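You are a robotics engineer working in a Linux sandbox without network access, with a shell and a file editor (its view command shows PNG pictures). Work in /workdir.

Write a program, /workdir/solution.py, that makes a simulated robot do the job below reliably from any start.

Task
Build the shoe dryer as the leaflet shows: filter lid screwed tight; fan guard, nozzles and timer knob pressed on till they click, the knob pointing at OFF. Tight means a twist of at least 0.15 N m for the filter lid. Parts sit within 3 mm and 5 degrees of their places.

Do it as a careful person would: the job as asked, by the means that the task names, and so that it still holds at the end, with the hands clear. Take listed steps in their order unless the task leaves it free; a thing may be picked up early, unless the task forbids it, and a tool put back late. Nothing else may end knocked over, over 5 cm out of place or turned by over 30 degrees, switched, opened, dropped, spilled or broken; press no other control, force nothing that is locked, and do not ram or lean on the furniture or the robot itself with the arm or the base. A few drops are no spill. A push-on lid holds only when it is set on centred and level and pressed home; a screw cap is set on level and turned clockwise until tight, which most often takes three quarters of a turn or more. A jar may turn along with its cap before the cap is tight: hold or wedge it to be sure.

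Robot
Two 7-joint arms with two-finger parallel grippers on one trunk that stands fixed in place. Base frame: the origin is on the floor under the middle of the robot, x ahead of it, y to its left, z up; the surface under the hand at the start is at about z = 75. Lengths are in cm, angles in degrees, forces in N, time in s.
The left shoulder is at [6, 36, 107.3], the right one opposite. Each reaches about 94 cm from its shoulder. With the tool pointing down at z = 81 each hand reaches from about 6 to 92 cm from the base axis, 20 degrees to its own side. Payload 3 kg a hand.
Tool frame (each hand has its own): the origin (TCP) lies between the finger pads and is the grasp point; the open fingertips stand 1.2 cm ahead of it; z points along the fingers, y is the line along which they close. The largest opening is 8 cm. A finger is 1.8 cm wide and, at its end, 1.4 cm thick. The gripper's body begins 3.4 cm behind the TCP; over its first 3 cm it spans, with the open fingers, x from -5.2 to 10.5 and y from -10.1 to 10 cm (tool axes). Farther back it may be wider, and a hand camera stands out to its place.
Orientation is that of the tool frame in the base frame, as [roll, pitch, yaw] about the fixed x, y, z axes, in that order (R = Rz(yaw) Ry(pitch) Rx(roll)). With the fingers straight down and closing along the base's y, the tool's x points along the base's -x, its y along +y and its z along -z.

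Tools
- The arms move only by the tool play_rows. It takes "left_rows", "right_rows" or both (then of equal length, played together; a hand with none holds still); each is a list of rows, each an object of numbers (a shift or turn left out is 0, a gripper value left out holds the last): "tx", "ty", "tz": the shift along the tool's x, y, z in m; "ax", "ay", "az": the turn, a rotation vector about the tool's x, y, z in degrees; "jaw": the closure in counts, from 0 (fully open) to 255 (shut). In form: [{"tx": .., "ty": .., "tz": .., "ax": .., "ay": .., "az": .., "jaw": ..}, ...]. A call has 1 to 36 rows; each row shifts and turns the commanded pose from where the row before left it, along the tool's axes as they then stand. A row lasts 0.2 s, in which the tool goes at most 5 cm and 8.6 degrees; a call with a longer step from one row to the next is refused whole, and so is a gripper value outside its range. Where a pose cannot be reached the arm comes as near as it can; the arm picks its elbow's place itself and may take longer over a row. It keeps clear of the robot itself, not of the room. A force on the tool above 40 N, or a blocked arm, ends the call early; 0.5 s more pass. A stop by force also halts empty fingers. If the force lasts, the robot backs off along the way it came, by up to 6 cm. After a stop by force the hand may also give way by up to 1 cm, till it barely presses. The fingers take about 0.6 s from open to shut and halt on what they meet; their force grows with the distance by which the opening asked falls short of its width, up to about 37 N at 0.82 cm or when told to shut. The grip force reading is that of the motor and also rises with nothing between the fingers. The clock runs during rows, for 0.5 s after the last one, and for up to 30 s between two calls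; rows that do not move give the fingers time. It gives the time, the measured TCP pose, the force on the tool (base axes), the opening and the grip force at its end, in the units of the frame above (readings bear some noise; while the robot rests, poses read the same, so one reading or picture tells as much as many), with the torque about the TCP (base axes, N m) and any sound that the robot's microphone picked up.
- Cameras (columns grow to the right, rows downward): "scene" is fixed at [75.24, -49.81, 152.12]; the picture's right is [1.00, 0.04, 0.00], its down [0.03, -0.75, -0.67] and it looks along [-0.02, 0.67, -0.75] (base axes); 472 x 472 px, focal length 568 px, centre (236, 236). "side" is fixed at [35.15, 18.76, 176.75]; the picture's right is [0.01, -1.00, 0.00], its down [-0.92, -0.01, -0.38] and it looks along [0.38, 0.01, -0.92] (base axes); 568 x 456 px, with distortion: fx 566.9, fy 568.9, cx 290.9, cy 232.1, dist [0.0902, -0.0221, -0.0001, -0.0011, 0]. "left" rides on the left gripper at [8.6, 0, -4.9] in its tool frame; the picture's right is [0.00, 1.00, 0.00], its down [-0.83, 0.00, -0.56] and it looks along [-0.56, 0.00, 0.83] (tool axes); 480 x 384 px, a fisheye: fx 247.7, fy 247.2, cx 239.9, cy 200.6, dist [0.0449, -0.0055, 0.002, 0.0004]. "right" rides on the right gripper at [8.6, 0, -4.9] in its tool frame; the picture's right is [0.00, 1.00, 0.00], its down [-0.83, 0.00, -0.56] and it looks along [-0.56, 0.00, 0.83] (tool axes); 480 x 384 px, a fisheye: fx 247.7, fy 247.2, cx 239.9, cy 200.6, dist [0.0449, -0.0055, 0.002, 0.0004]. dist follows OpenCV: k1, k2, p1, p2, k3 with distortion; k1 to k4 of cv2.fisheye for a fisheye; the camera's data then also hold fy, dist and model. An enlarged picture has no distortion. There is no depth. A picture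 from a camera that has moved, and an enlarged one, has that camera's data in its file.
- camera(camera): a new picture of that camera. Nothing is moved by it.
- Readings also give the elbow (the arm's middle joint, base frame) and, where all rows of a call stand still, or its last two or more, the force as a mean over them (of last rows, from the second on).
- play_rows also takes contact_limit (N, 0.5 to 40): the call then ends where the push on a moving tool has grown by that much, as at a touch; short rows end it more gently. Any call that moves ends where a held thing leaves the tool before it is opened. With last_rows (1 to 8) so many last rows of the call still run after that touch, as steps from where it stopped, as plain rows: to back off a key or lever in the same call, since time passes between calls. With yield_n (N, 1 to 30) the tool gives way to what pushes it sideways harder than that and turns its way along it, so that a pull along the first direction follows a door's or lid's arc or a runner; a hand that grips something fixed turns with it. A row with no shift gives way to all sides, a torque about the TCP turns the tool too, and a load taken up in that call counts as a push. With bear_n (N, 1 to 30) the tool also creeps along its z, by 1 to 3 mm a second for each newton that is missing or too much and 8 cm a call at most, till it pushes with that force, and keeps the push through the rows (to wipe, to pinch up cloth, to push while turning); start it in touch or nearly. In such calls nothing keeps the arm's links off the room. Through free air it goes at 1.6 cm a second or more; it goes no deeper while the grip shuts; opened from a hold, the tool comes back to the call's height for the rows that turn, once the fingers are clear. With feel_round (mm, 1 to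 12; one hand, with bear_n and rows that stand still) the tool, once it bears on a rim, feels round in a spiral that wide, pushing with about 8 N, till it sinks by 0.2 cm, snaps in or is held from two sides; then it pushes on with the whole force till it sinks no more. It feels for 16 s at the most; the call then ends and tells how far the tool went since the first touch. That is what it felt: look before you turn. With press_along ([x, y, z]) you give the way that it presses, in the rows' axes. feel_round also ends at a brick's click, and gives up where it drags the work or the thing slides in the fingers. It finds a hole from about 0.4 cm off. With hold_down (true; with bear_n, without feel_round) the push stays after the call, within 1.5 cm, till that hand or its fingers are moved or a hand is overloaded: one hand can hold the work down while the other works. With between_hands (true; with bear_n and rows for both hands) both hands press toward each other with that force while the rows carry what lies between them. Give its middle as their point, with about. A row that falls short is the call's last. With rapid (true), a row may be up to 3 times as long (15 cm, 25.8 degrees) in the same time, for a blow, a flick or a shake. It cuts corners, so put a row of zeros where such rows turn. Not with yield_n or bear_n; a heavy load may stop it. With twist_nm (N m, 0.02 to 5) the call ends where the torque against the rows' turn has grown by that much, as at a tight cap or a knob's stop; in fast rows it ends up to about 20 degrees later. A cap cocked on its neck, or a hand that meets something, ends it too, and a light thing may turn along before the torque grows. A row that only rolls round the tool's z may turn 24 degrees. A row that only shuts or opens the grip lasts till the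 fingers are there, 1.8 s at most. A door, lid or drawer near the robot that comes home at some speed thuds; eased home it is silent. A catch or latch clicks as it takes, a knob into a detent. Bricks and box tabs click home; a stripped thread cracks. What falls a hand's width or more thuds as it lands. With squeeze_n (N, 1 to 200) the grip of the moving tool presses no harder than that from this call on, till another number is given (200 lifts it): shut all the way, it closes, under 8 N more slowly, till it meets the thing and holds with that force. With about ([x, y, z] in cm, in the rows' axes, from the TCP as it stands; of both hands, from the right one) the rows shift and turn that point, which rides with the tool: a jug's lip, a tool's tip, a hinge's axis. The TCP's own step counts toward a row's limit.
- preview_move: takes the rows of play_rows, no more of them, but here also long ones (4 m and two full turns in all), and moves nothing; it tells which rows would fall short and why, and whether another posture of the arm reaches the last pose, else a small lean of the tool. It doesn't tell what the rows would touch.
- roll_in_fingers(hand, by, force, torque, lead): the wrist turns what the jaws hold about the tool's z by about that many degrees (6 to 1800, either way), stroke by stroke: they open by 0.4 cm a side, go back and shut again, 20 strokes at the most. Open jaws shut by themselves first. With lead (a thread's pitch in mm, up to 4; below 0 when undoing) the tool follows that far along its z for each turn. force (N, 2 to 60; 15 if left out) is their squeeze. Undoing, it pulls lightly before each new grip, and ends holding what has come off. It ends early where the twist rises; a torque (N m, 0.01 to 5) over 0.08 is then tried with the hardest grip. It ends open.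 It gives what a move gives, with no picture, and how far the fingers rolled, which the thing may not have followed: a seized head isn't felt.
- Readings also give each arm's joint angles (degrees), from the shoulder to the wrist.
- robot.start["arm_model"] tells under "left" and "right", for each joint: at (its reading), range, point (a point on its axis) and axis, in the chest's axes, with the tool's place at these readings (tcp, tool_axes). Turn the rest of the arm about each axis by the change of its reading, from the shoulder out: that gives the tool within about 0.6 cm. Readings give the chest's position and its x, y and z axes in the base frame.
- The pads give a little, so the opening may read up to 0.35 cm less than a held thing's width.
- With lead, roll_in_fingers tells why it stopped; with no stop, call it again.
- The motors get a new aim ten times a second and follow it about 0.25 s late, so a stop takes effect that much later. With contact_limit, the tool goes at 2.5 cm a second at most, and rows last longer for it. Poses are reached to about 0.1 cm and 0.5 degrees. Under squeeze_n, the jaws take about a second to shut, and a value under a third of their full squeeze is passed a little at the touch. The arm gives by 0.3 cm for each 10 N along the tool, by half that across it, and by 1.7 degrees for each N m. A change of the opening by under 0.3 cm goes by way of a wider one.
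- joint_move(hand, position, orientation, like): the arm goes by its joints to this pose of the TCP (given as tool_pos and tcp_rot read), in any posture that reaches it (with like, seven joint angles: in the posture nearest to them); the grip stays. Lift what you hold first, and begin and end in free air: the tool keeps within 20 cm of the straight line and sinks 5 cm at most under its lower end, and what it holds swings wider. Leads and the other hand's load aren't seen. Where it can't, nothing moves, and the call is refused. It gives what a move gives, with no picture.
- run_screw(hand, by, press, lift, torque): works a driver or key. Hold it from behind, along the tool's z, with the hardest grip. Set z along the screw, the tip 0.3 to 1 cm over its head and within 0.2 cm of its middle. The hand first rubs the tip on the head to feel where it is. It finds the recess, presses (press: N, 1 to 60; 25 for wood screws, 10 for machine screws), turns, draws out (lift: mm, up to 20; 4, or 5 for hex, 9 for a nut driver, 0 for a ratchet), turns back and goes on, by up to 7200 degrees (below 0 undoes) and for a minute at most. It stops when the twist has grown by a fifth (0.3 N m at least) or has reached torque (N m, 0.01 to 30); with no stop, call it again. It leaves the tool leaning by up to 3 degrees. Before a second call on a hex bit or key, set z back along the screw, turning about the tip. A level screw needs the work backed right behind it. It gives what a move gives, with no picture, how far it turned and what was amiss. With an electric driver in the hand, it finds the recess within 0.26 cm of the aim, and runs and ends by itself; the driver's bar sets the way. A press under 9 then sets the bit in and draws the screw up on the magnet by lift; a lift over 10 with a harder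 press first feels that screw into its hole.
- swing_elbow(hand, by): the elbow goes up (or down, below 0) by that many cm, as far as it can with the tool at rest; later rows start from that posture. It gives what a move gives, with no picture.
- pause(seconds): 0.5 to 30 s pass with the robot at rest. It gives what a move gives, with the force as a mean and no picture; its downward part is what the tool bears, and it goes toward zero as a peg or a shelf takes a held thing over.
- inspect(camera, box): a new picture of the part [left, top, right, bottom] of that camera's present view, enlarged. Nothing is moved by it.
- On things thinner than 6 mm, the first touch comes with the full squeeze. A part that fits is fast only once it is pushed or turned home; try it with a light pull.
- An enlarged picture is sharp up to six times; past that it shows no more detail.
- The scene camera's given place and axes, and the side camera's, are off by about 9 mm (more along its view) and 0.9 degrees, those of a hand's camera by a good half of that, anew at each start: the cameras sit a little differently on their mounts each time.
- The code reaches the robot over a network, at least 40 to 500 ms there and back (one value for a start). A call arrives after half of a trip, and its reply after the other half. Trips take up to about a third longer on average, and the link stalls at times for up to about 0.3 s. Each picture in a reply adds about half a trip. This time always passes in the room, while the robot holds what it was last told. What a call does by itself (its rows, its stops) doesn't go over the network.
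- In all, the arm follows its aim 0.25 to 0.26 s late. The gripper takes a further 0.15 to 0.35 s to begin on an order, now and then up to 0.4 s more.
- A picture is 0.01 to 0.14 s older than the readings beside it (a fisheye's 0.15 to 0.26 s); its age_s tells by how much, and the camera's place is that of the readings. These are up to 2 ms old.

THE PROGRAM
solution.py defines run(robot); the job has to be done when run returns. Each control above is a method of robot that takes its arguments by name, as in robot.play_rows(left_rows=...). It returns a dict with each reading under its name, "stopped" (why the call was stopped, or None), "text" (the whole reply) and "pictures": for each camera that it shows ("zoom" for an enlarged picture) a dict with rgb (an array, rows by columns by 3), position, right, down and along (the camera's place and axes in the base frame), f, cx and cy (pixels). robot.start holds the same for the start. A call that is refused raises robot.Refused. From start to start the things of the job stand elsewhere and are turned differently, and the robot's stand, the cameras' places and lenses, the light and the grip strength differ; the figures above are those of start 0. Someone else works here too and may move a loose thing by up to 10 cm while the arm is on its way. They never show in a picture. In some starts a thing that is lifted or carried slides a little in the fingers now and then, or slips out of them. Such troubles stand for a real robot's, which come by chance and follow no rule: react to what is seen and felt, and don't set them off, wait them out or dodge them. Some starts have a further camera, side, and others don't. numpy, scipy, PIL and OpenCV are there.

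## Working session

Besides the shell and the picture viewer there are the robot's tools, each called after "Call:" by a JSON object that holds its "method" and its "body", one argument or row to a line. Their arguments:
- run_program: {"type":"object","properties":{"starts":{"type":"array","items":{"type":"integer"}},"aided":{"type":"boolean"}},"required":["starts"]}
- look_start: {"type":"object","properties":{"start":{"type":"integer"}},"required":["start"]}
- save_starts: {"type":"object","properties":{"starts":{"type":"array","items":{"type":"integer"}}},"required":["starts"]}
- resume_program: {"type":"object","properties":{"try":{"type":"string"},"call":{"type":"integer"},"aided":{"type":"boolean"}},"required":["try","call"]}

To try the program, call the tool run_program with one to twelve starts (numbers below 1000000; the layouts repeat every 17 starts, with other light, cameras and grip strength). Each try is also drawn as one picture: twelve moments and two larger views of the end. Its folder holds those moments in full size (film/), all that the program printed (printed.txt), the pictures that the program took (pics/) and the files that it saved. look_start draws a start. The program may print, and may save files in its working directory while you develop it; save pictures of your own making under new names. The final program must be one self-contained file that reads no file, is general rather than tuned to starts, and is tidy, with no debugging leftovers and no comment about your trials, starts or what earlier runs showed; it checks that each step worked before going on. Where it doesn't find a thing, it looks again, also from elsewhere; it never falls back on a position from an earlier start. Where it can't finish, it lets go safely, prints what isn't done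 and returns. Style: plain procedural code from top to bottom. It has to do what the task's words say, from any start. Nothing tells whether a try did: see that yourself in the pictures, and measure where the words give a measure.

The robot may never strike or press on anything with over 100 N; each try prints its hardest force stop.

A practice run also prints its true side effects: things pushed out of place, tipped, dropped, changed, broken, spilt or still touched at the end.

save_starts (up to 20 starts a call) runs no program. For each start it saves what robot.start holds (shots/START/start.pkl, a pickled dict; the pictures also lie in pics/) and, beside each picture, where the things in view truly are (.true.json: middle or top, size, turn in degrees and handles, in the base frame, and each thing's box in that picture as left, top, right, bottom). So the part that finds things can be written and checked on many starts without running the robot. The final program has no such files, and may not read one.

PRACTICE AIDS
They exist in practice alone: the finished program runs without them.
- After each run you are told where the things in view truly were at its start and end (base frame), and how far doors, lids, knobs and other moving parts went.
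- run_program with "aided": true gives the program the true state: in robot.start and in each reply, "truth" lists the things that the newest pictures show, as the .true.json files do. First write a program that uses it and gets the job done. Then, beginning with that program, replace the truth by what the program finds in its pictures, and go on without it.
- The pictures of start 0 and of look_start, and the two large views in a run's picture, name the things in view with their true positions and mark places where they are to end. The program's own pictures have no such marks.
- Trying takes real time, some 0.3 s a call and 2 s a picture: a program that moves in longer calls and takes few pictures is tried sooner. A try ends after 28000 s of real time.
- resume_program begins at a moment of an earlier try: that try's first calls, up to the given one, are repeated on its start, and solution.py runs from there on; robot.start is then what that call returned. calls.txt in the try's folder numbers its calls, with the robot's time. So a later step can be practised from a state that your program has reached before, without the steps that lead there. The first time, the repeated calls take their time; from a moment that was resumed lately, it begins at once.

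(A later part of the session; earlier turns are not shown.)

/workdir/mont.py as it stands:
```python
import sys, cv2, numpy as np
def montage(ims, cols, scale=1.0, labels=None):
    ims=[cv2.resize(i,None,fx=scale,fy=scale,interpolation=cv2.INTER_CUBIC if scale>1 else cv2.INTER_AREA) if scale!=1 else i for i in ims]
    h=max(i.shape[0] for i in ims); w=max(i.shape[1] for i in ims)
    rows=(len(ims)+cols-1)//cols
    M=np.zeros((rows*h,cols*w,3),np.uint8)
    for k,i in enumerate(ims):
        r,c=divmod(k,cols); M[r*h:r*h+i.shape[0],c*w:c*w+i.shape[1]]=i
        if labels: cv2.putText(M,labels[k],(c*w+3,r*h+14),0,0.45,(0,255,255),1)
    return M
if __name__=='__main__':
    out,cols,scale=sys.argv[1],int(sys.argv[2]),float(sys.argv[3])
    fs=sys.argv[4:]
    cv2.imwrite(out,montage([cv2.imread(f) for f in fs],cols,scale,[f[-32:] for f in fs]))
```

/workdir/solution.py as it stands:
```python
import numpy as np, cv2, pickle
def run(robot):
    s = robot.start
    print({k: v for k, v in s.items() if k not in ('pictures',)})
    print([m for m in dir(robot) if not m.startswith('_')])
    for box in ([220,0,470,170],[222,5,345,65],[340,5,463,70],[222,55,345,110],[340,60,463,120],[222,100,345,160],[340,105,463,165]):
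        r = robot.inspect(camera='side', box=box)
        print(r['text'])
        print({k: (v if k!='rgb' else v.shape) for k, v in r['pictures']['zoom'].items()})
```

View /workdir/tmp/a.png

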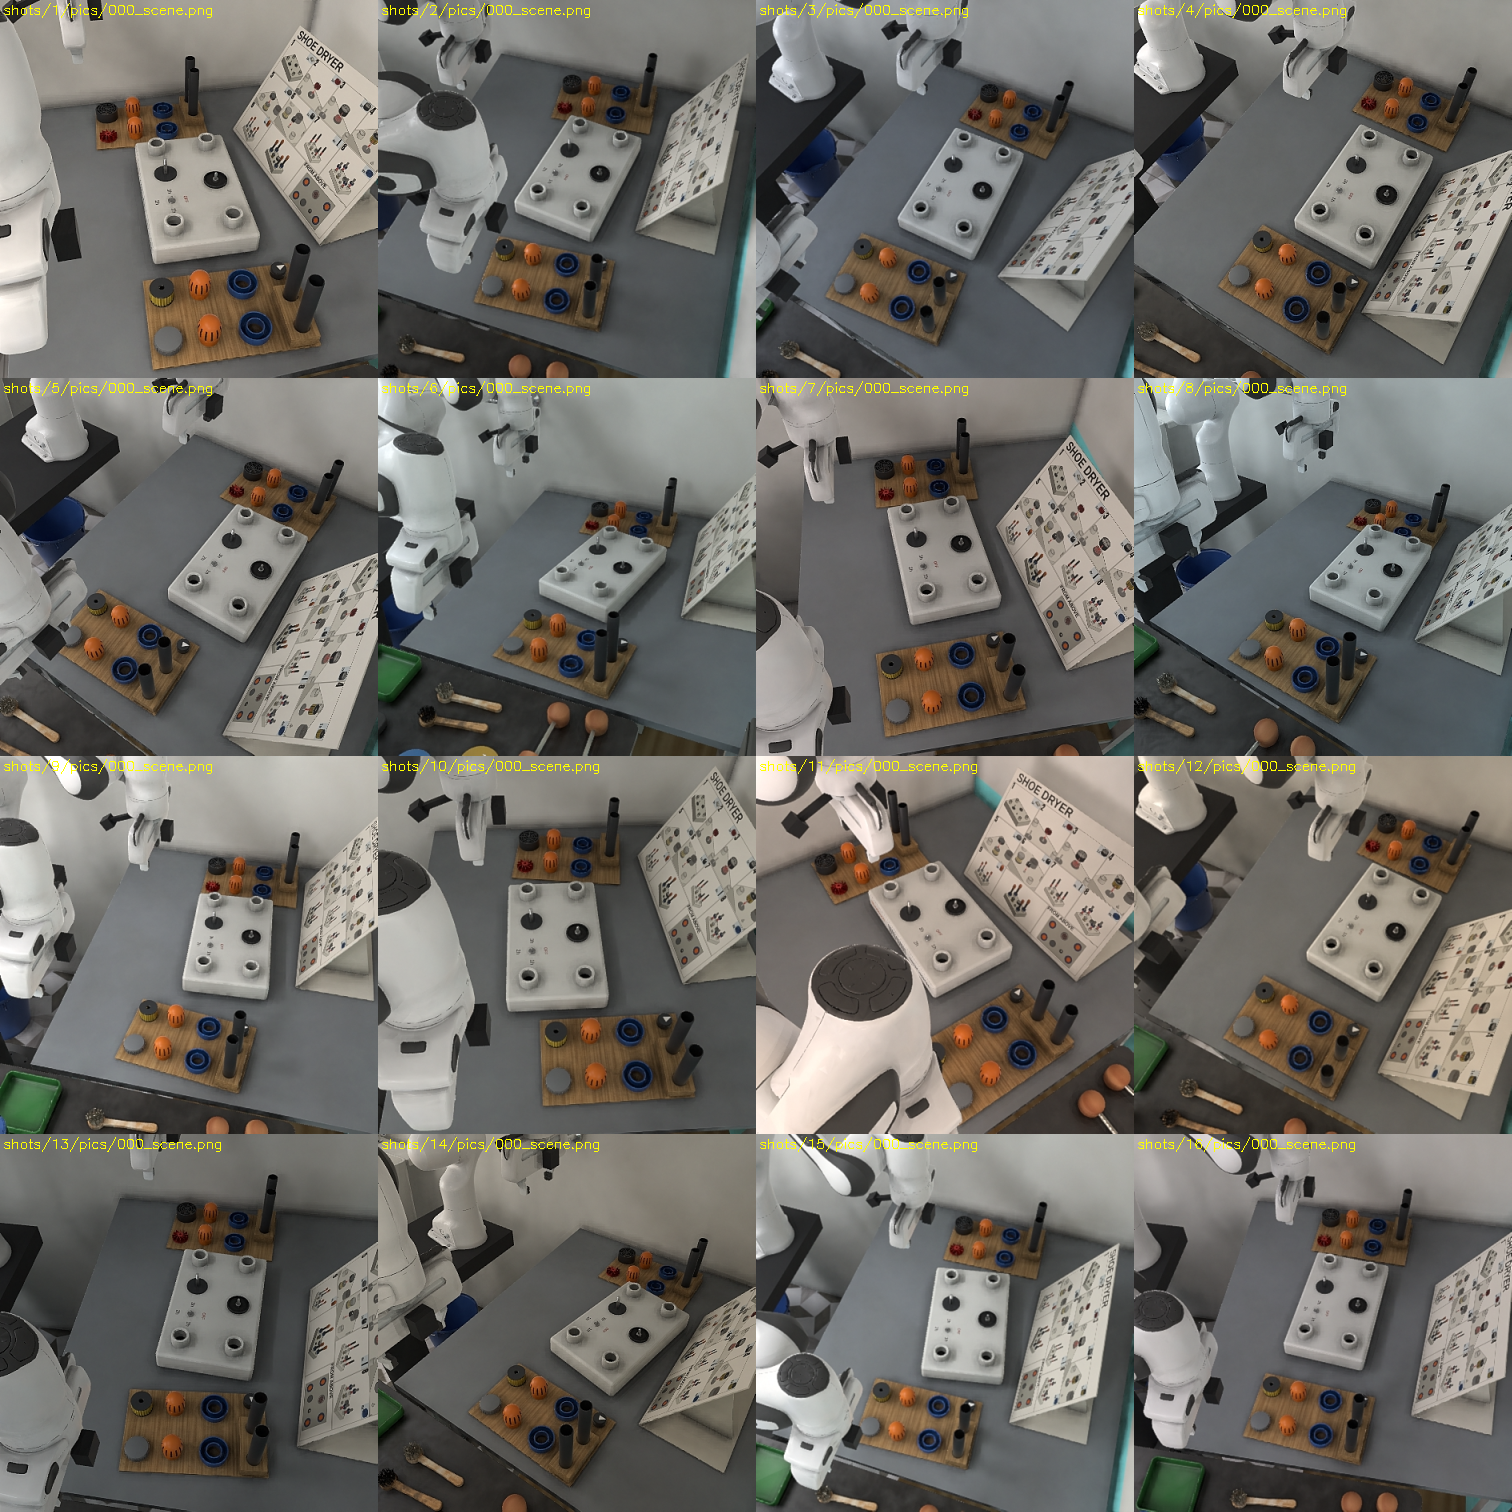

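```bash
cd /workdir; cat > lib0.py <<'EOF'
import numpy as np, cv2, pickle
from scipy.spatial.transform import Rotation as Rot
np.set_printoptions(precision=3, suppress=True, linewidth=160)
class S: pass
def upd(r):
    if 'left_tool_pos' in r: S.r = r
    return r
def pose(h):
    return np.array(S.r[h+'_tool_pos'],float), Rot.from_euler('xyz', S.r[h+'_tcp_rot'], degrees=True).as_matrix()
def ori(yaw=0., tilt=0.):
    return (Rot.from_euler('z', yaw, degrees=True)*Rot.from_euler('y', -tilt, degrees=True)).as_matrix() @ np.diag([-1.,1,-1])
def rows_to(p0,R0,p1,R1,step=4.0,turn=8.0):
    rv = Rot.from_matrix(R0.T@R1).as_rotvec(degrees=True)
    n = max(1,int(np.ceil(max(np.linalg.norm(p1-p0)/step, np.linalg.norm(rv)/turn))))
    rows=[]; R=R0
    for i in range(n):
        t = R.T@(p1-p0)/n/100; a=rv/n
        rows.append(dict(tx=t[0],ty=t[1],tz=t[2],ax=a[0],ay=a[1],az=a[2]))
        R = R@Rot.from_rotvec(a,degrees=True).as_matrix()
    return [{k:float(v) for k,v in r.items()} for r in rows]
def goto(h,p,R=None,step=4.0,jaw=None,**kw):
    p0,R0=pose(h)
    if R is None: R=R0
    p=np.array(p,float)
    rows=rows_to(p0,R0,p,R,step)
    if jaw is not None: rows[0]['jaw']=jaw
    for i in range(0,len(rows),36):
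        r=upd(S.robot.play_rows(**{h+'_rows':rows[i:i+36]},**kw))
        if r['stopped']: break
    q,Q=pose(h)
    print('goto',h,p,'err',q-p,Rot.from_matrix(Q@R.T).as_rotvec(degrees=True),'F',r[h+'_contact_force'],'stop',r['stopped'],'t',r['clock'],list(r.get('pictures',{})))
    return r
def project(pic,P):
    P=np.atleast_2d(P)-pic['position']
    x,y,z=P@pic['right'],P@pic['down'],P@pic['along']
    if pic.get('model')=='fisheye':
        r=np.hypot(x,y)+1e-9; th=np.arctan2(r,z); k=pic['dist']
        d=th*(1+k[0]*th**2+k[1]*th**4+k[2]*th**6+k[3]*th**8)
        return np.c_[pic['cx']+pic['f']*d*x/r, pic['cy']+pic['fy']*d*y/r]
    return np.c_[pic['cx']+pic['f']*x/z, pic['cy']+pic['f']*y/z]
def cam(h):
    r=S.robot.camera(camera=h); return r['pictures'][h]
def zoom(h,pic,P,half=40):
    u,v=project(pic,P)[0]
    r=S.robot.inspect(camera=h,box=[float(u-half),float(v-half*.8),float(u+half),float(v+half*.8)])
    return r['pictures']['zoom']
EOF
cat > e1.py <<'EOF'
def run(robot):
    S.robot=robot; S.r=robot.start
    r=goto('left',[76,20,98],ori(0,10)); print(r['text'])
    r=robot.camera(camera='left'); print(r['text'], r.keys())
    pic=r['pictures']['left']
    for P in ([81,19.2,83],[72.5,24,84],[72.5,14,83],[82,31,84],[71,7,84]):
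        z=zoom('left',pic,P,40); print({k:(v if k!='rgb' else v.shape) for k,v in z.items()})
    goto('left',[62,20,105],ori(0,0))
    goto('left',[62,49,95],ori(0,0))
    pic=cam('left')
    for P in ([55.1,45,76.5],[55.1,54.2,77],[62,45,78],[70,45,76.5],[77.5,49.5,78]):
        z=zoom('left',pic,P,45)
    goto('right',[70,-10,97],ori(20,0))
    pic=cam('right')
    for P in ([63.9,-6.3,77],[65,-15.4,76.5],[86,-2,77]):
        z=zoom('right',pic,P,40)
EOF
cat lib0.py e1.py > solution.py
```

```text
(no output)
```

Call:
{"method": "run_program", "body": {
  "starts": [0],
  "aided": true
}}

```text
start 0: the program ran to its end; ended at 18 s after 20 calls; force stops 0; side effects: none; picture: runs/003_start0/film.png
truly, at the start (base frame, cm): dryer base middle [76.6, 19.2, 80.0], turned -89.0 degrees; air tube middle [77.5, 49.5, 83.0], turned -90.0 degrees; drip collar middle [70.0, 54.2, 76.3], turned -90.0 degrees; air tube middle [86.7, -8.1, 83.0], turned -83.0 degrees; drip collar middle [78.7, -4.4, 76.3], turned -83.0 degrees; air tube middle [77.5, 55.7, 83.0], turned -90.0 degrees; drip collar middle [70.0, 45.0, 76.3], turned -90.0 degrees; air tube middle [87.5, -14.2, 83.0], turned -83.0 degrees; drip collar middle [79.8, -13.6, 76.3], turned -83.0 degrees; fan wheel middle [55.1, 45.0, 76.2], turned -90.0 degrees; air filter middle [63.9, -6.3, 77.0], turned -83.0 degrees; nozzle middle [62.0, 54.2, 78.2], turned -90.0 degrees; nozzle middle [70.7, -5.4, 78.2], turned -83.0 degrees; nozzle middle [62.0, 45.0, 78.2], turned -90.0 degrees; nozzle middle [71.9, -14.6, 78.2], turned -83.0 degrees; fan guard middle [55.1, 54.2, 76.9], turned -90.0 degrees
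truly, at the end (base frame, cm): dryer base middle [76.6, 19.2, 80.0], turned -89.0 degrees; air tube middle [77.5, 49.5, 83.0], turned -90.0 degrees; drip collar middle [70.0, 54.2, 76.3], turned -90.0 degrees; air tube middle [86.7, -8.1, 83.0], turned -83.0 degrees; drip collar middle [78.7, -4.4, 76.3], turned -83.0 degrees; air tube middle [77.5, 55.7, 83.0], turned -90.0 degrees; drip collar middle [70.0, 45.0, 76.3], turned -90.0 degrees; air tube middle [87.5, -14.2, 83.0], turned -83.0 degrees; drip collar middle [79.8, -13.6, 76.3], turned -83.0 degrees; fan wheel middle [55.1, 45.0, 76.2], turned -90.0 degrees; air filter middle [63.9, -6.3, 77.0], turned -83.0 degrees; nozzle middle [62.0, 54.2, 78.2], turned -90.0 degrees; nozzle middle [70.7, -5.4, 78.2], turned -83.0 degrees; nozzle middle [62.0, 45.0, 78.2], turned -90.0 degrees; nozzle middle [71.9, -14.6, 78.2], turned -83.0 degrees; fan guard middle [55.1, 54.2, 76.9], turned -90.0 degrees
goto left [76. 20. 98.] err [ 0.01 -0.08  0.18] [0.197 0.    0.135] F [-1.2, 0.4, 1.6] stop None t 2.2 []
clock: 2.2
left_tool_pos: [76.01, 19.92, 98.18]
left_tcp_rot: [179.8, 10.0, -179.9]
left_contact_force: [-1.2, 0.4, 1.6]
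left_torque: [0.02, 0.0, 0.0]
left_opening: 7.98
left_gripper_force: 0.1
left_joint angles: [12.7, 29.8, 0.8, 92.5, -4.0, 48.1, 15.9]
left_elbow: [28.15, 31.0, 130.57]
right_tool_pos: [56.51, -20.07, 105.86]
right_tcp_rot: [180.0, 0.0, -180.0]
right_contact_force: [-0.7, 0.2, -0.1]
right_torque: [0.02, -0.03, -0.01]
right_opening: 7.99
right_gripper_force: 0.1
right_joint angles: [11.1, -2.2, 6.4, 123.2, 0.3, 59.0, 17.3]
right_elbow: [12.46, -33.88, 139.2]
left joints allow a turn about the tool's z of: [240.0, -130.0]
chest position: [-0.03, -0.02, 107.29]
chest axes: [[1.0, 0.0, 0.0003], [0.0, 1.0, 0.0001], [-0.0003, -0.0001, 1.0]]
taken dict_keys(['stopped', 'text', 'taken', 'truth', 'pictures'])
{'position': array([ 66.72,  19.87, 101.43]), 'right': array([-0.004,  1.   ,  0.005]), 'down': array([ 0.715, -0.001,  0.699]), 'along': array([ 0.699,  0.006, -0.715]), 'f': 1448.9, 'cx': 292.9, 'cy': 406.1, 'age_s': 0.18, 'rgb': (480, 480, 3)}
{'position': array([ 66.72,  19.87, 101.43]), 'right': array([-0.004,  1.   ,  0.005]), 'down': array([ 0.715, -0.001,  0.699]), 'along': array([ 0.699,  0.006, -0.715]), 'f': 1245.5, 'cx': -81.5, 'cy': 862.8, 'age_s': 0.172, 'rgb': (480, 480, 3)}
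{'position': array([ 66.72,  19.87, 101.43]), 'right': array([-0.004,  1.   ,  0.005]), 'down': array([ 0.715, -0.001,  0.699]), 'along': array([ 0.699,  0.006, -0.715]), 'f': 1156.0, 'cx': 665.7, 'cy': 847.0, 'age_s': 0.181, 'rgb': (480, 480, 3)}
{'position': array([ 66.72,  19.87, 101.43]), 'right': array([-0.004,  1.   ,  0.005]), 'down': array([ 0.715, -0.001,  0.699]), 'along': array([ 0.699,  0.006, -0.715]), 'f': 1208.9, 'cx': -351.2, 'cy': 306.7, 'age_s': 0.16, 'rgb': (480, 480, 3)}
{'position': array([ 66.72,  19.87, 101.43]), 'right': array([-0.004,  1.   ,  0.005]), 'down': array([ 0.715, -0.001,  0.699]), 'along': array([ 0.699,  0.006, -0.715]), 'f': 734.0, 'cx': 902.2, 'cy': 703.8, 'age_s': 0.172, 'rgb': (480, 480, 3)}
goto left [ 62.  20. 105.] err [ 0.1   0.27 -0.37] [-0.3 -0.1 -0.1] F [0.0, 0.5, -0.2] stop None t 7.7 []
goto left [62. 49. 95.] err [-0.04 -0.24  0.31] [-0.1  0.1 -0.4] F [0.4, -1.6, 0.3] stop None t 10.3 []
goto right [ 70. -10.  97.] err [ 0.27 -0.27  0.06] [0.  0.  0.2] F [0.4, 0.4, 1.0] stop None t 15.8 []
```

```bash
cd /workdir; ls runs/003_start0/pics/*.png | xargs -n1 basename | tr '\n' ' '; python3 mont.py tmp/a.png 3 1 $(ls runs/003_start0/pics/*.png | grep -v 000_ | head -9);  python3 mont.py tmp/b.png 3 1 $(ls runs/003_start0/pics/*.png | grep -v 000_ | tail -n +10)
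```

```text
000_left.png 000_right.png 000_scene.png 000_side.png 002_left.png 003_zoom.png 004_zoom.png 005_zoom.png 006_zoom.png 008_zoom.png 012_left.png 013_zoom.png 014_zoom.png 015_zoom.png 016_zoom.png 017_zoom.png 020_right.png 021_zoom.png 022_zoom.png 023_zoom.png 
```

View /workdir/tmp/a.png

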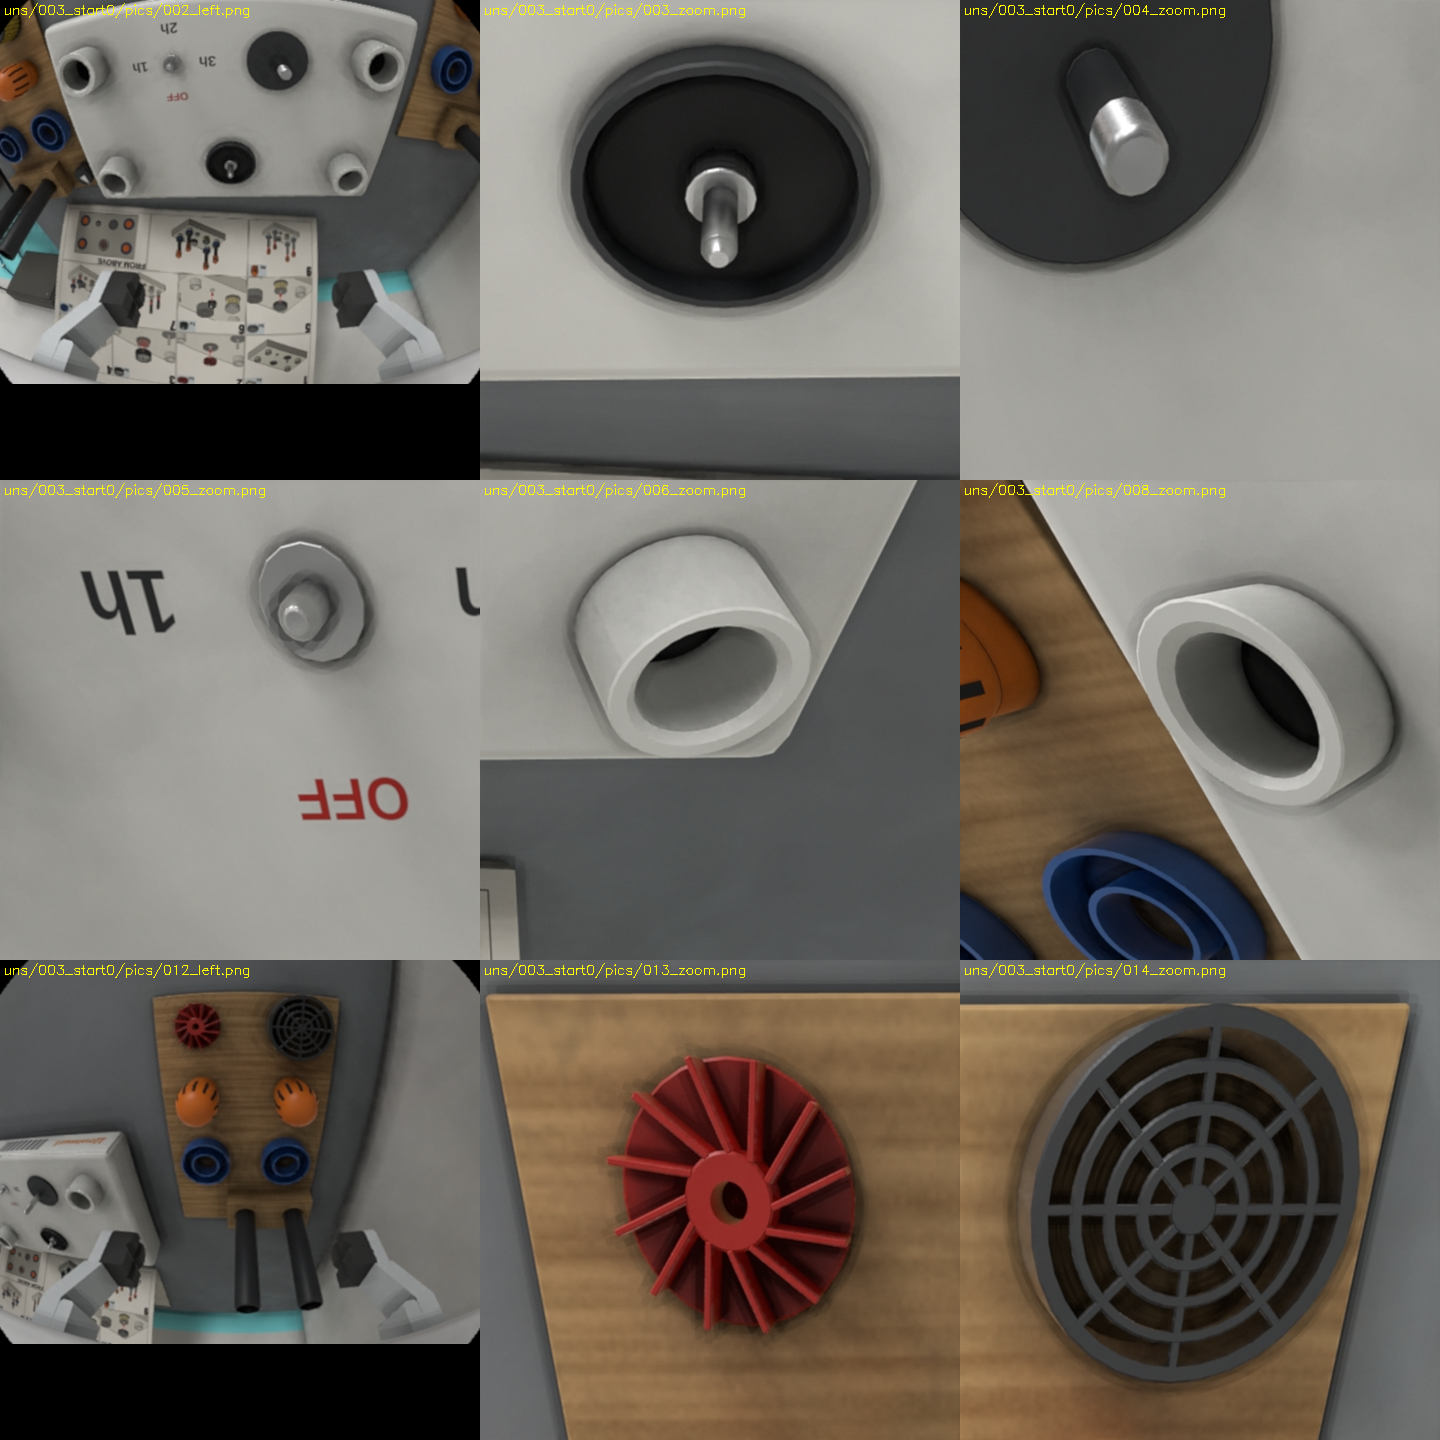

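View /workdir/tmp/b.png

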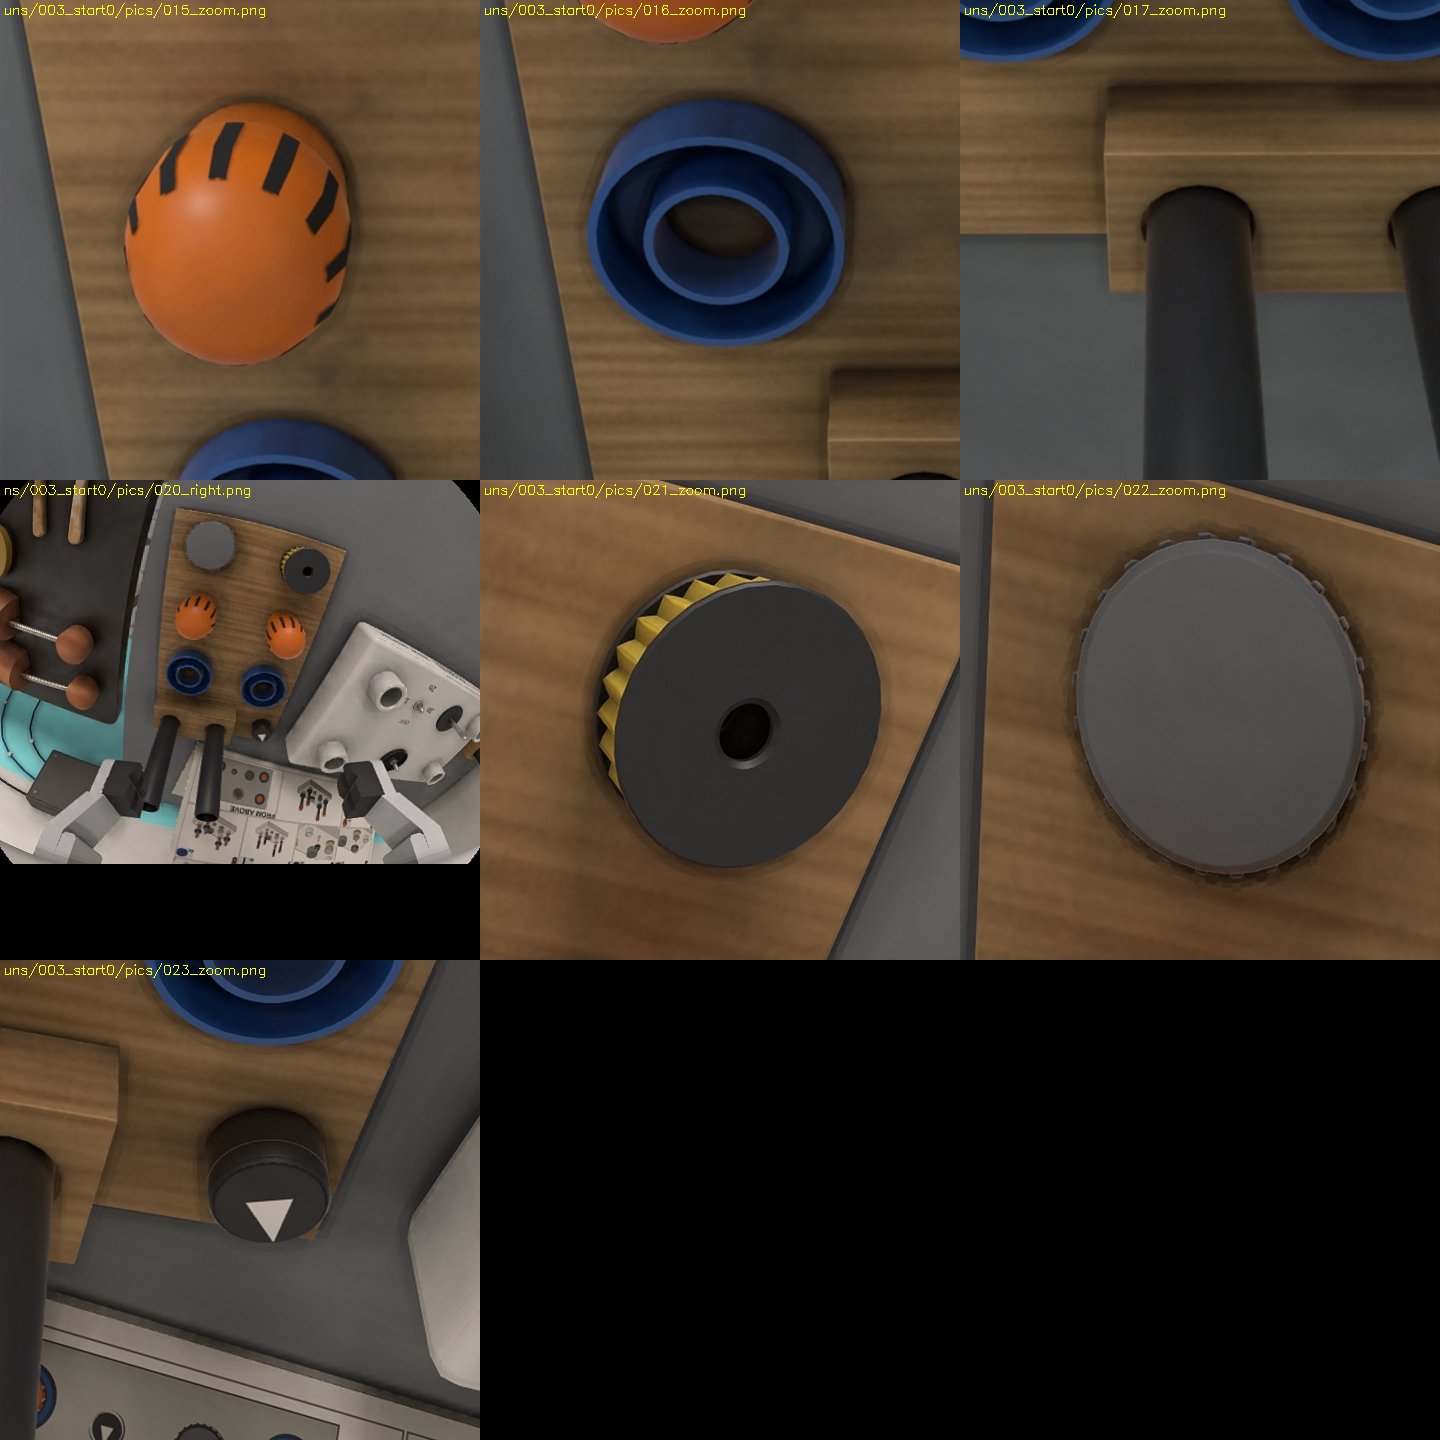

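```bash
cd /workdir; cat > e2.py <<'EOF'
def run(robot):
    S.robot=robot; S.r=robot.start
    # tracking test
    for k in range(3):
        r=upd(robot.play_rows(left_rows=[{}])); print(r['left_tool_pos'], r['left_tcp_rot'], r['clock'])
    goto('left',[62,5,105],ori(0,0))
    for k in range(3):
        r=upd(robot.play_rows(left_rows=[{}])); print(r['left_tool_pos'], r['left_tcp_rot'], r['clock'])
    for d in [0.05]*6+[-0.05]*6:
        r=upd(robot.play_rows(left_rows=[{'ty':d/100}])); print(d,r['left_tool_pos'], r['left_tcp_rot'], r['clock'])
    for d in [0.05]*6+[-0.05]*6:
        r=upd(robot.play_rows(left_rows=[{'tx':d/100}])); print(d,r['left_tool_pos'], r['left_tcp_rot'], r['clock'])
    goto('left',[62,14,105],ori(0,0))
    # right camera looks along +y at the left hand
    a=np.array([0,1.,0]); 
    Rc=Rot.from_euler('x',56,degrees=True).as_matrix()@ori(90,0)
    goto('right',[62,-22,106],ori(90,56))
    pic=cam('right'); z=zoom('right',pic,[60,14,112],100)
    goto('left',[62,14,105],ori(90,0))
    pic=cam('right'); z=zoom('right',pic,[62,14,112],100)
    goto('left',[62,14,105],ori(0,0))
    goto('left',[62,14,105],ori(-90,0))
    pic=cam('right'); z=zoom('right',pic,[62,14,112],100)
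    goto('left',[62,4,105],ori(-90,80))
    pic=cam('right'); z=zoom('right',pic,[62,4,105],100)
EOF
cat lib0.py e2.py > solution.py
```

```text
(no output)
```

Call:
{"method": "run_program", "body": {
  "starts": [0]
}}

```text
start 0: the program ran to its end; ended at 59 s after 45 calls; force stops 0; side effects: none; picture: runs/004_start0/film.png
truly, at the start (base frame, cm): dryer base middle [76.6, 19.2, 80.0], turned -89.0 degrees; air tube middle [77.5, 49.5, 83.0], turned -90.0 degrees; drip collar middle [70.0, 54.2, 76.3], turned -90.0 degrees; air tube middle [86.7, -8.1, 83.0], turned -83.0 degrees; drip collar middle [78.7, -4.4, 76.3], turned -83.0 degrees; air tube middle [77.5, 55.7, 83.0], turned -90.0 degrees; drip collar middle [70.0, 45.0, 76.3], turned -90.0 degrees; air tube middle [87.5, -14.2, 83.0], turned -83.0 degrees; drip collar middle [79.8, -13.6, 76.3], turned -83.0 degrees; fan wheel middle [55.1, 45.0, 76.2], turned -90.0 degrees; air filter middle [63.9, -6.3, 77.0], turned -83.0 degrees; nozzle middle [62.0, 54.2, 78.2], turned -90.0 degrees; nozzle middle [70.7, -5.4, 78.2], turned -83.0 degrees; nozzle middle [62.0, 45.0, 78.2], turned -90.0 degrees; nozzle middle [71.9, -14.6, 78.2], turned -83.0 degrees; fan guard middle [55.1, 54.2, 76.9], turned -90.0 degrees
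truly, at the end (base frame, cm): dryer base middle [76.6, 19.2, 80.0], turned -89.0 degrees; air tube middle [77.5, 49.5, 83.0], turned -90.0 degrees; drip collar middle [70.0, 54.2, 76.3], turned -90.0 degrees; air tube middle [86.7, -8.1, 83.0], turned -83.0 degrees; drip collar middle [78.7, -4.4, 76.3], turned -83.0 degrees; air tube middle [77.5, 55.7, 83.0], turned -90.0 degrees; drip collar middle [70.0, 45.0, 76.3], turned -90.0 degrees; air tube middle [87.5, -14.2, 83.0], turned -83.0 degrees; drip collar middle [79.8, -13.6, 76.3], turned -83.0 degrees; fan wheel middle [55.1, 45.0, 76.2], turned -90.0 degrees; air filter middle [63.9, -6.3, 77.0], turned -83.0 degrees; nozzle middle [62.0, 54.2, 78.2], turned -90.0 degrees; nozzle middle [70.7, -5.4, 78.2], turned -83.0 degrees; nozzle middle [62.0, 45.0, 78.2], turned -90.0 degrees; nozzle middle [71.9, -14.6, 78.2], turned -83.0 degrees; fan guard middle [55.1, 54.2, 76.9], turned -90.0 degrees
[51.44, 16.36, 107.2] [180.0, 0.0, 180.0] 1.0
[51.44, 16.36, 107.2] [180.0, 0.0, 180.0] 2.1
[51.44, 16.36, 107.2] [180.0, 0.0, 180.0] 3.2
goto left [ 62.   5. 105.] err [ 0.02 -0.24  0.09] [ 0.2  0.1 -0. ] F [-0.3, 0.3, -0.5] stop None t 4.9 []
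[62.01, 4.79, 105.03] [-180.0, 0.0, 180.0] 6.1
[62.01, 4.79, 105.04] [-180.0, 0.0, 180.0] 7.3
[62.01, 4.79, 105.04] [-180.0, 0.0, 180.0] 8.4
0.05 [62.02, 4.89, 105.03] [-180.0, 0.0, 180.0] 9.4
0.05 [62.09, 5.02, 105.02] [-180.0, 0.0, 180.0] 10.6
0.05 [62.09, 5.1, 105.03] [-180.0, 0.0, 180.0] 11.8
0.05 [62.06, 5.21, 104.94] [-180.0, 0.0, 180.0] 12.9
0.05 [62.06, 5.21, 104.94] [-180.0, 0.0, 180.0] 14.0
0.05 [62.06, 5.2, 104.94] [-180.0, 0.0, 180.0] 15.2
-0.05 [61.96, 5.18, 104.93] [-180.0, 0.0, 180.0] 16.3
-0.05 [61.96, 5.19, 104.93] [-180.0, 0.0, 180.0] 17.4
-0.05 [61.98, 5.08, 105.05] [-180.0, 0.0, 180.0] 18.5
-0.05 [61.98, 5.09, 105.05] [-180.0, 0.0, 180.0] 19.6
-0.05 [62.07, 5.12, 105.03] [-180.0, 0.0, 180.0] 20.7
-0.05 [62.08, 4.98, 105.03] [-180.0, 0.0, 180.0] 21.9
0.05 [62.08, 5.0, 105.03] [-180.0, 0.0, 180.0] 23.0
0.05 [61.98, 4.99, 105.05] [-180.0, 0.0, 180.0] 24.1
0.05 [61.88, 4.98, 105.03] [-180.0, 0.0, 180.0] 25.3
0.05 [61.79, 4.96, 105.02] [-180.0, 0.0, 180.0] 26.4
0.05 [61.79, 4.97, 105.02] [-180.0, 0.0, 180.0] 27.6
0.05 [61.67, 4.97, 105.04] [-180.0, 0.0, 180.0] 28.8
-0.05 [61.67, 4.98, 105.04] [-180.0, 0.0, 180.0] 29.9
-0.05 [61.78, 5.01, 105.03] [-180.0, 0.0, 180.0] 31.0
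-0.05 [61.89, 5.0, 105.03] [-180.0, 0.0, 180.0] 32.1
-0.05 [61.89, 5.0, 105.02] [-180.0, 0.0, 180.0] 33.3
-0.05 [61.97, 5.01, 105.02] [-180.0, 0.0, 180.0] 34.4
-0.05 [61.97, 5.0, 105.03] [-180.0, 0.0, 180.0] 35.6
goto left [ 62.  14. 105.] err [ 0.16 -0.24 -0.14] [-0.1  0.  -0.1] F [-0.9, 0.3, 0.5] stop None t 37.1 []
goto right [ 62. -22. 106.] err [-0.09  0.   -0.05] [ 0.001 -0.224  0.268] F [0.0, -0.2, 0.9] stop None t 40.6 []
goto left [ 62.  14. 105.] err [-0.15  0.13  0.1 ] [ 0.2   -0.099  0.3  ] F [-1.0, 0.4, 0.0] stop None t 45.1 []
goto left [ 62.  14. 105.] err [ 0.08  0.12 -0.07] [-0.2    0.001 -0.6  ] F [0.0, 0.4, 0.0] stop None t 49.6 []
goto left [ 62.  14. 105.] err [-0.08 -0.11 -0.04] [0.099 0.2   0.4  ] F [0.9, 0.1, -0.8] stop None t 52.9 []
goto left [ 62.   4. 105.] err [ 0.14 -0.03  0.21] [-0.101 -0.172  0.185] F [-0.5, -0.1, -0.3] stop None t 57.3 []
```

```bash
cd /workdir; python3 mont.py tmp/a.png 2 1.5 $(ls runs/004_start0/pics/*zoom.png)
```

```text
(no output)
```

View /workdir/tmp/a.png

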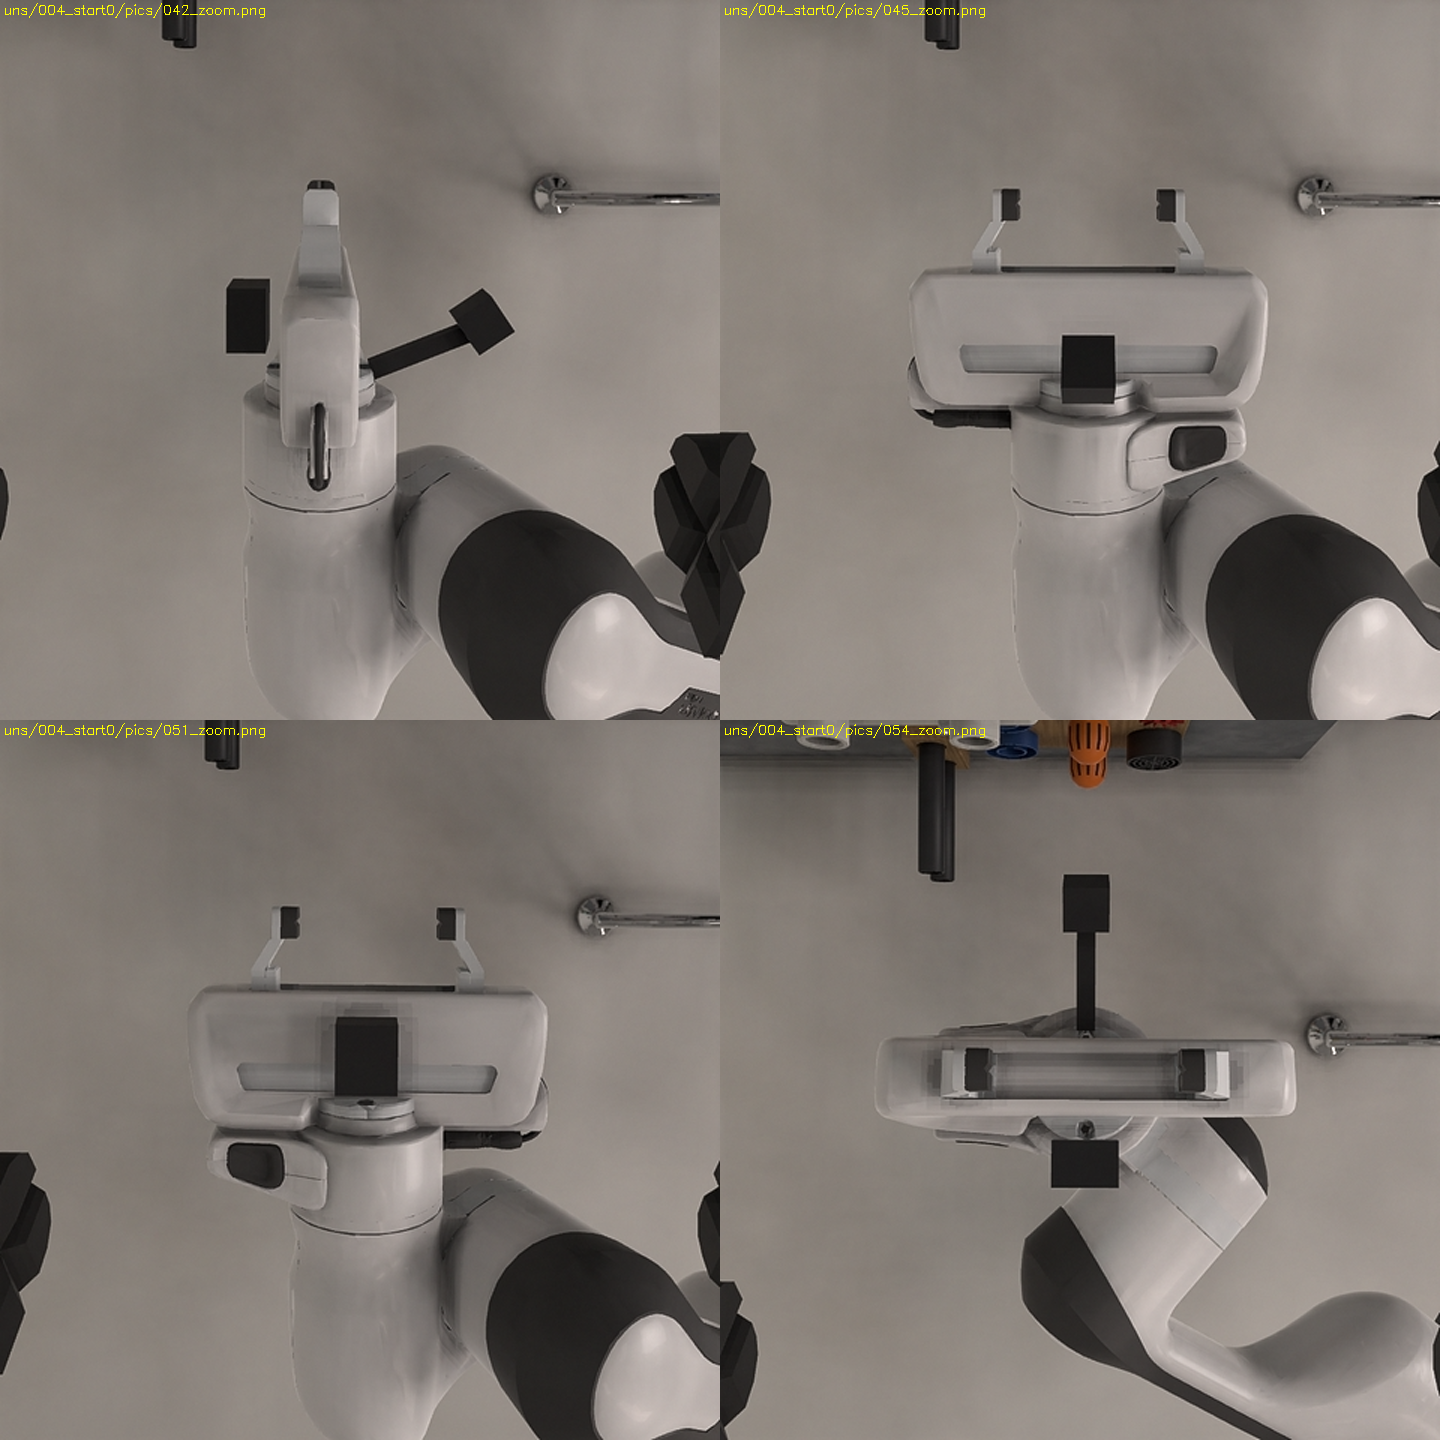

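```bash
cd /workdir; cat > e3.py <<'EOF'
def snap(h, pts=(), half=40):
    pic=cam(h); p,R=pose(h); out=[pic]
    for P in pts:
        u,v=project(pic,P)[0]
        if 45<u<435 and 35<v<340: out.append(zoom(h,pic,P,half))
    for q in out: q['hand']=h; q['p']=p; q['R']=R; S.data.append(q)
def run(robot):
    S.robot=robot; S.r=robot.start; S.data=[]
    c=np.array([76.6,19.2])
    F=[[81.6,19.3,81.5],[72.5,23.5,82.5],[72.5,14,81],[82,31.5,82],[82,7,82],[71.3,31.3,82],[71.3,7,82]]
    goto('right',[45,-35,106],ori(0,0))
    for p,yaw,tilt in [([78,18,99],0,0),([74,24,97],60,0),([74,12,97],-70,0),([62,18,99],-150,0),([66,20,88],-10,20)]:
        goto('left',[p[0],p[1],102],ori(yaw,tilt)); goto('left',p,ori(yaw,tilt)); robot.pause(seconds=0.5); upd(robot.pause(seconds=0.5))
        snap('left',F)
    L=[[55.1,45,76.5],[55.1,54.2,77],[62,45,78],[70,45,76.5],[77.5,49.5,78],[77.5,49.5,89]]
    for p,yaw,tilt in [([68,49,100],0,0),([62,44,92],70,0),([46,44,84],20,15)]:
        goto('left',[p[0],p[1],102],ori(yaw,tilt)); goto('left',p,ori(yaw,tilt)); upd(robot.pause(seconds=0.5))
        snap('left',L)
    goto('left',[46,44,105],ori(0,0))
    Rr=[[63.9,-6.3,77],[65,-15.4,76.5],[85,-2,77],[86.7,-8.1,89]]
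    for p,yaw,tilt in [([72,4,100],0,0),([68,8,98],80,0),([70,-8,98],-50,0),([78,-6,99],20,10),([54,-10,84],0,15)]:
        goto('right',[p[0],p[1],102],ori(yaw,tilt)); goto('right',p,ori(yaw,tilt)); upd(robot.pause(seconds=0.5))
        snap('right',Rr+[F[0],F[1],F[6]])
    pickle.dump(S.data,open('data.pkl','wb'))
EOF
cat lib0.py e3.py > solution.py
```

```text
(no output)
```

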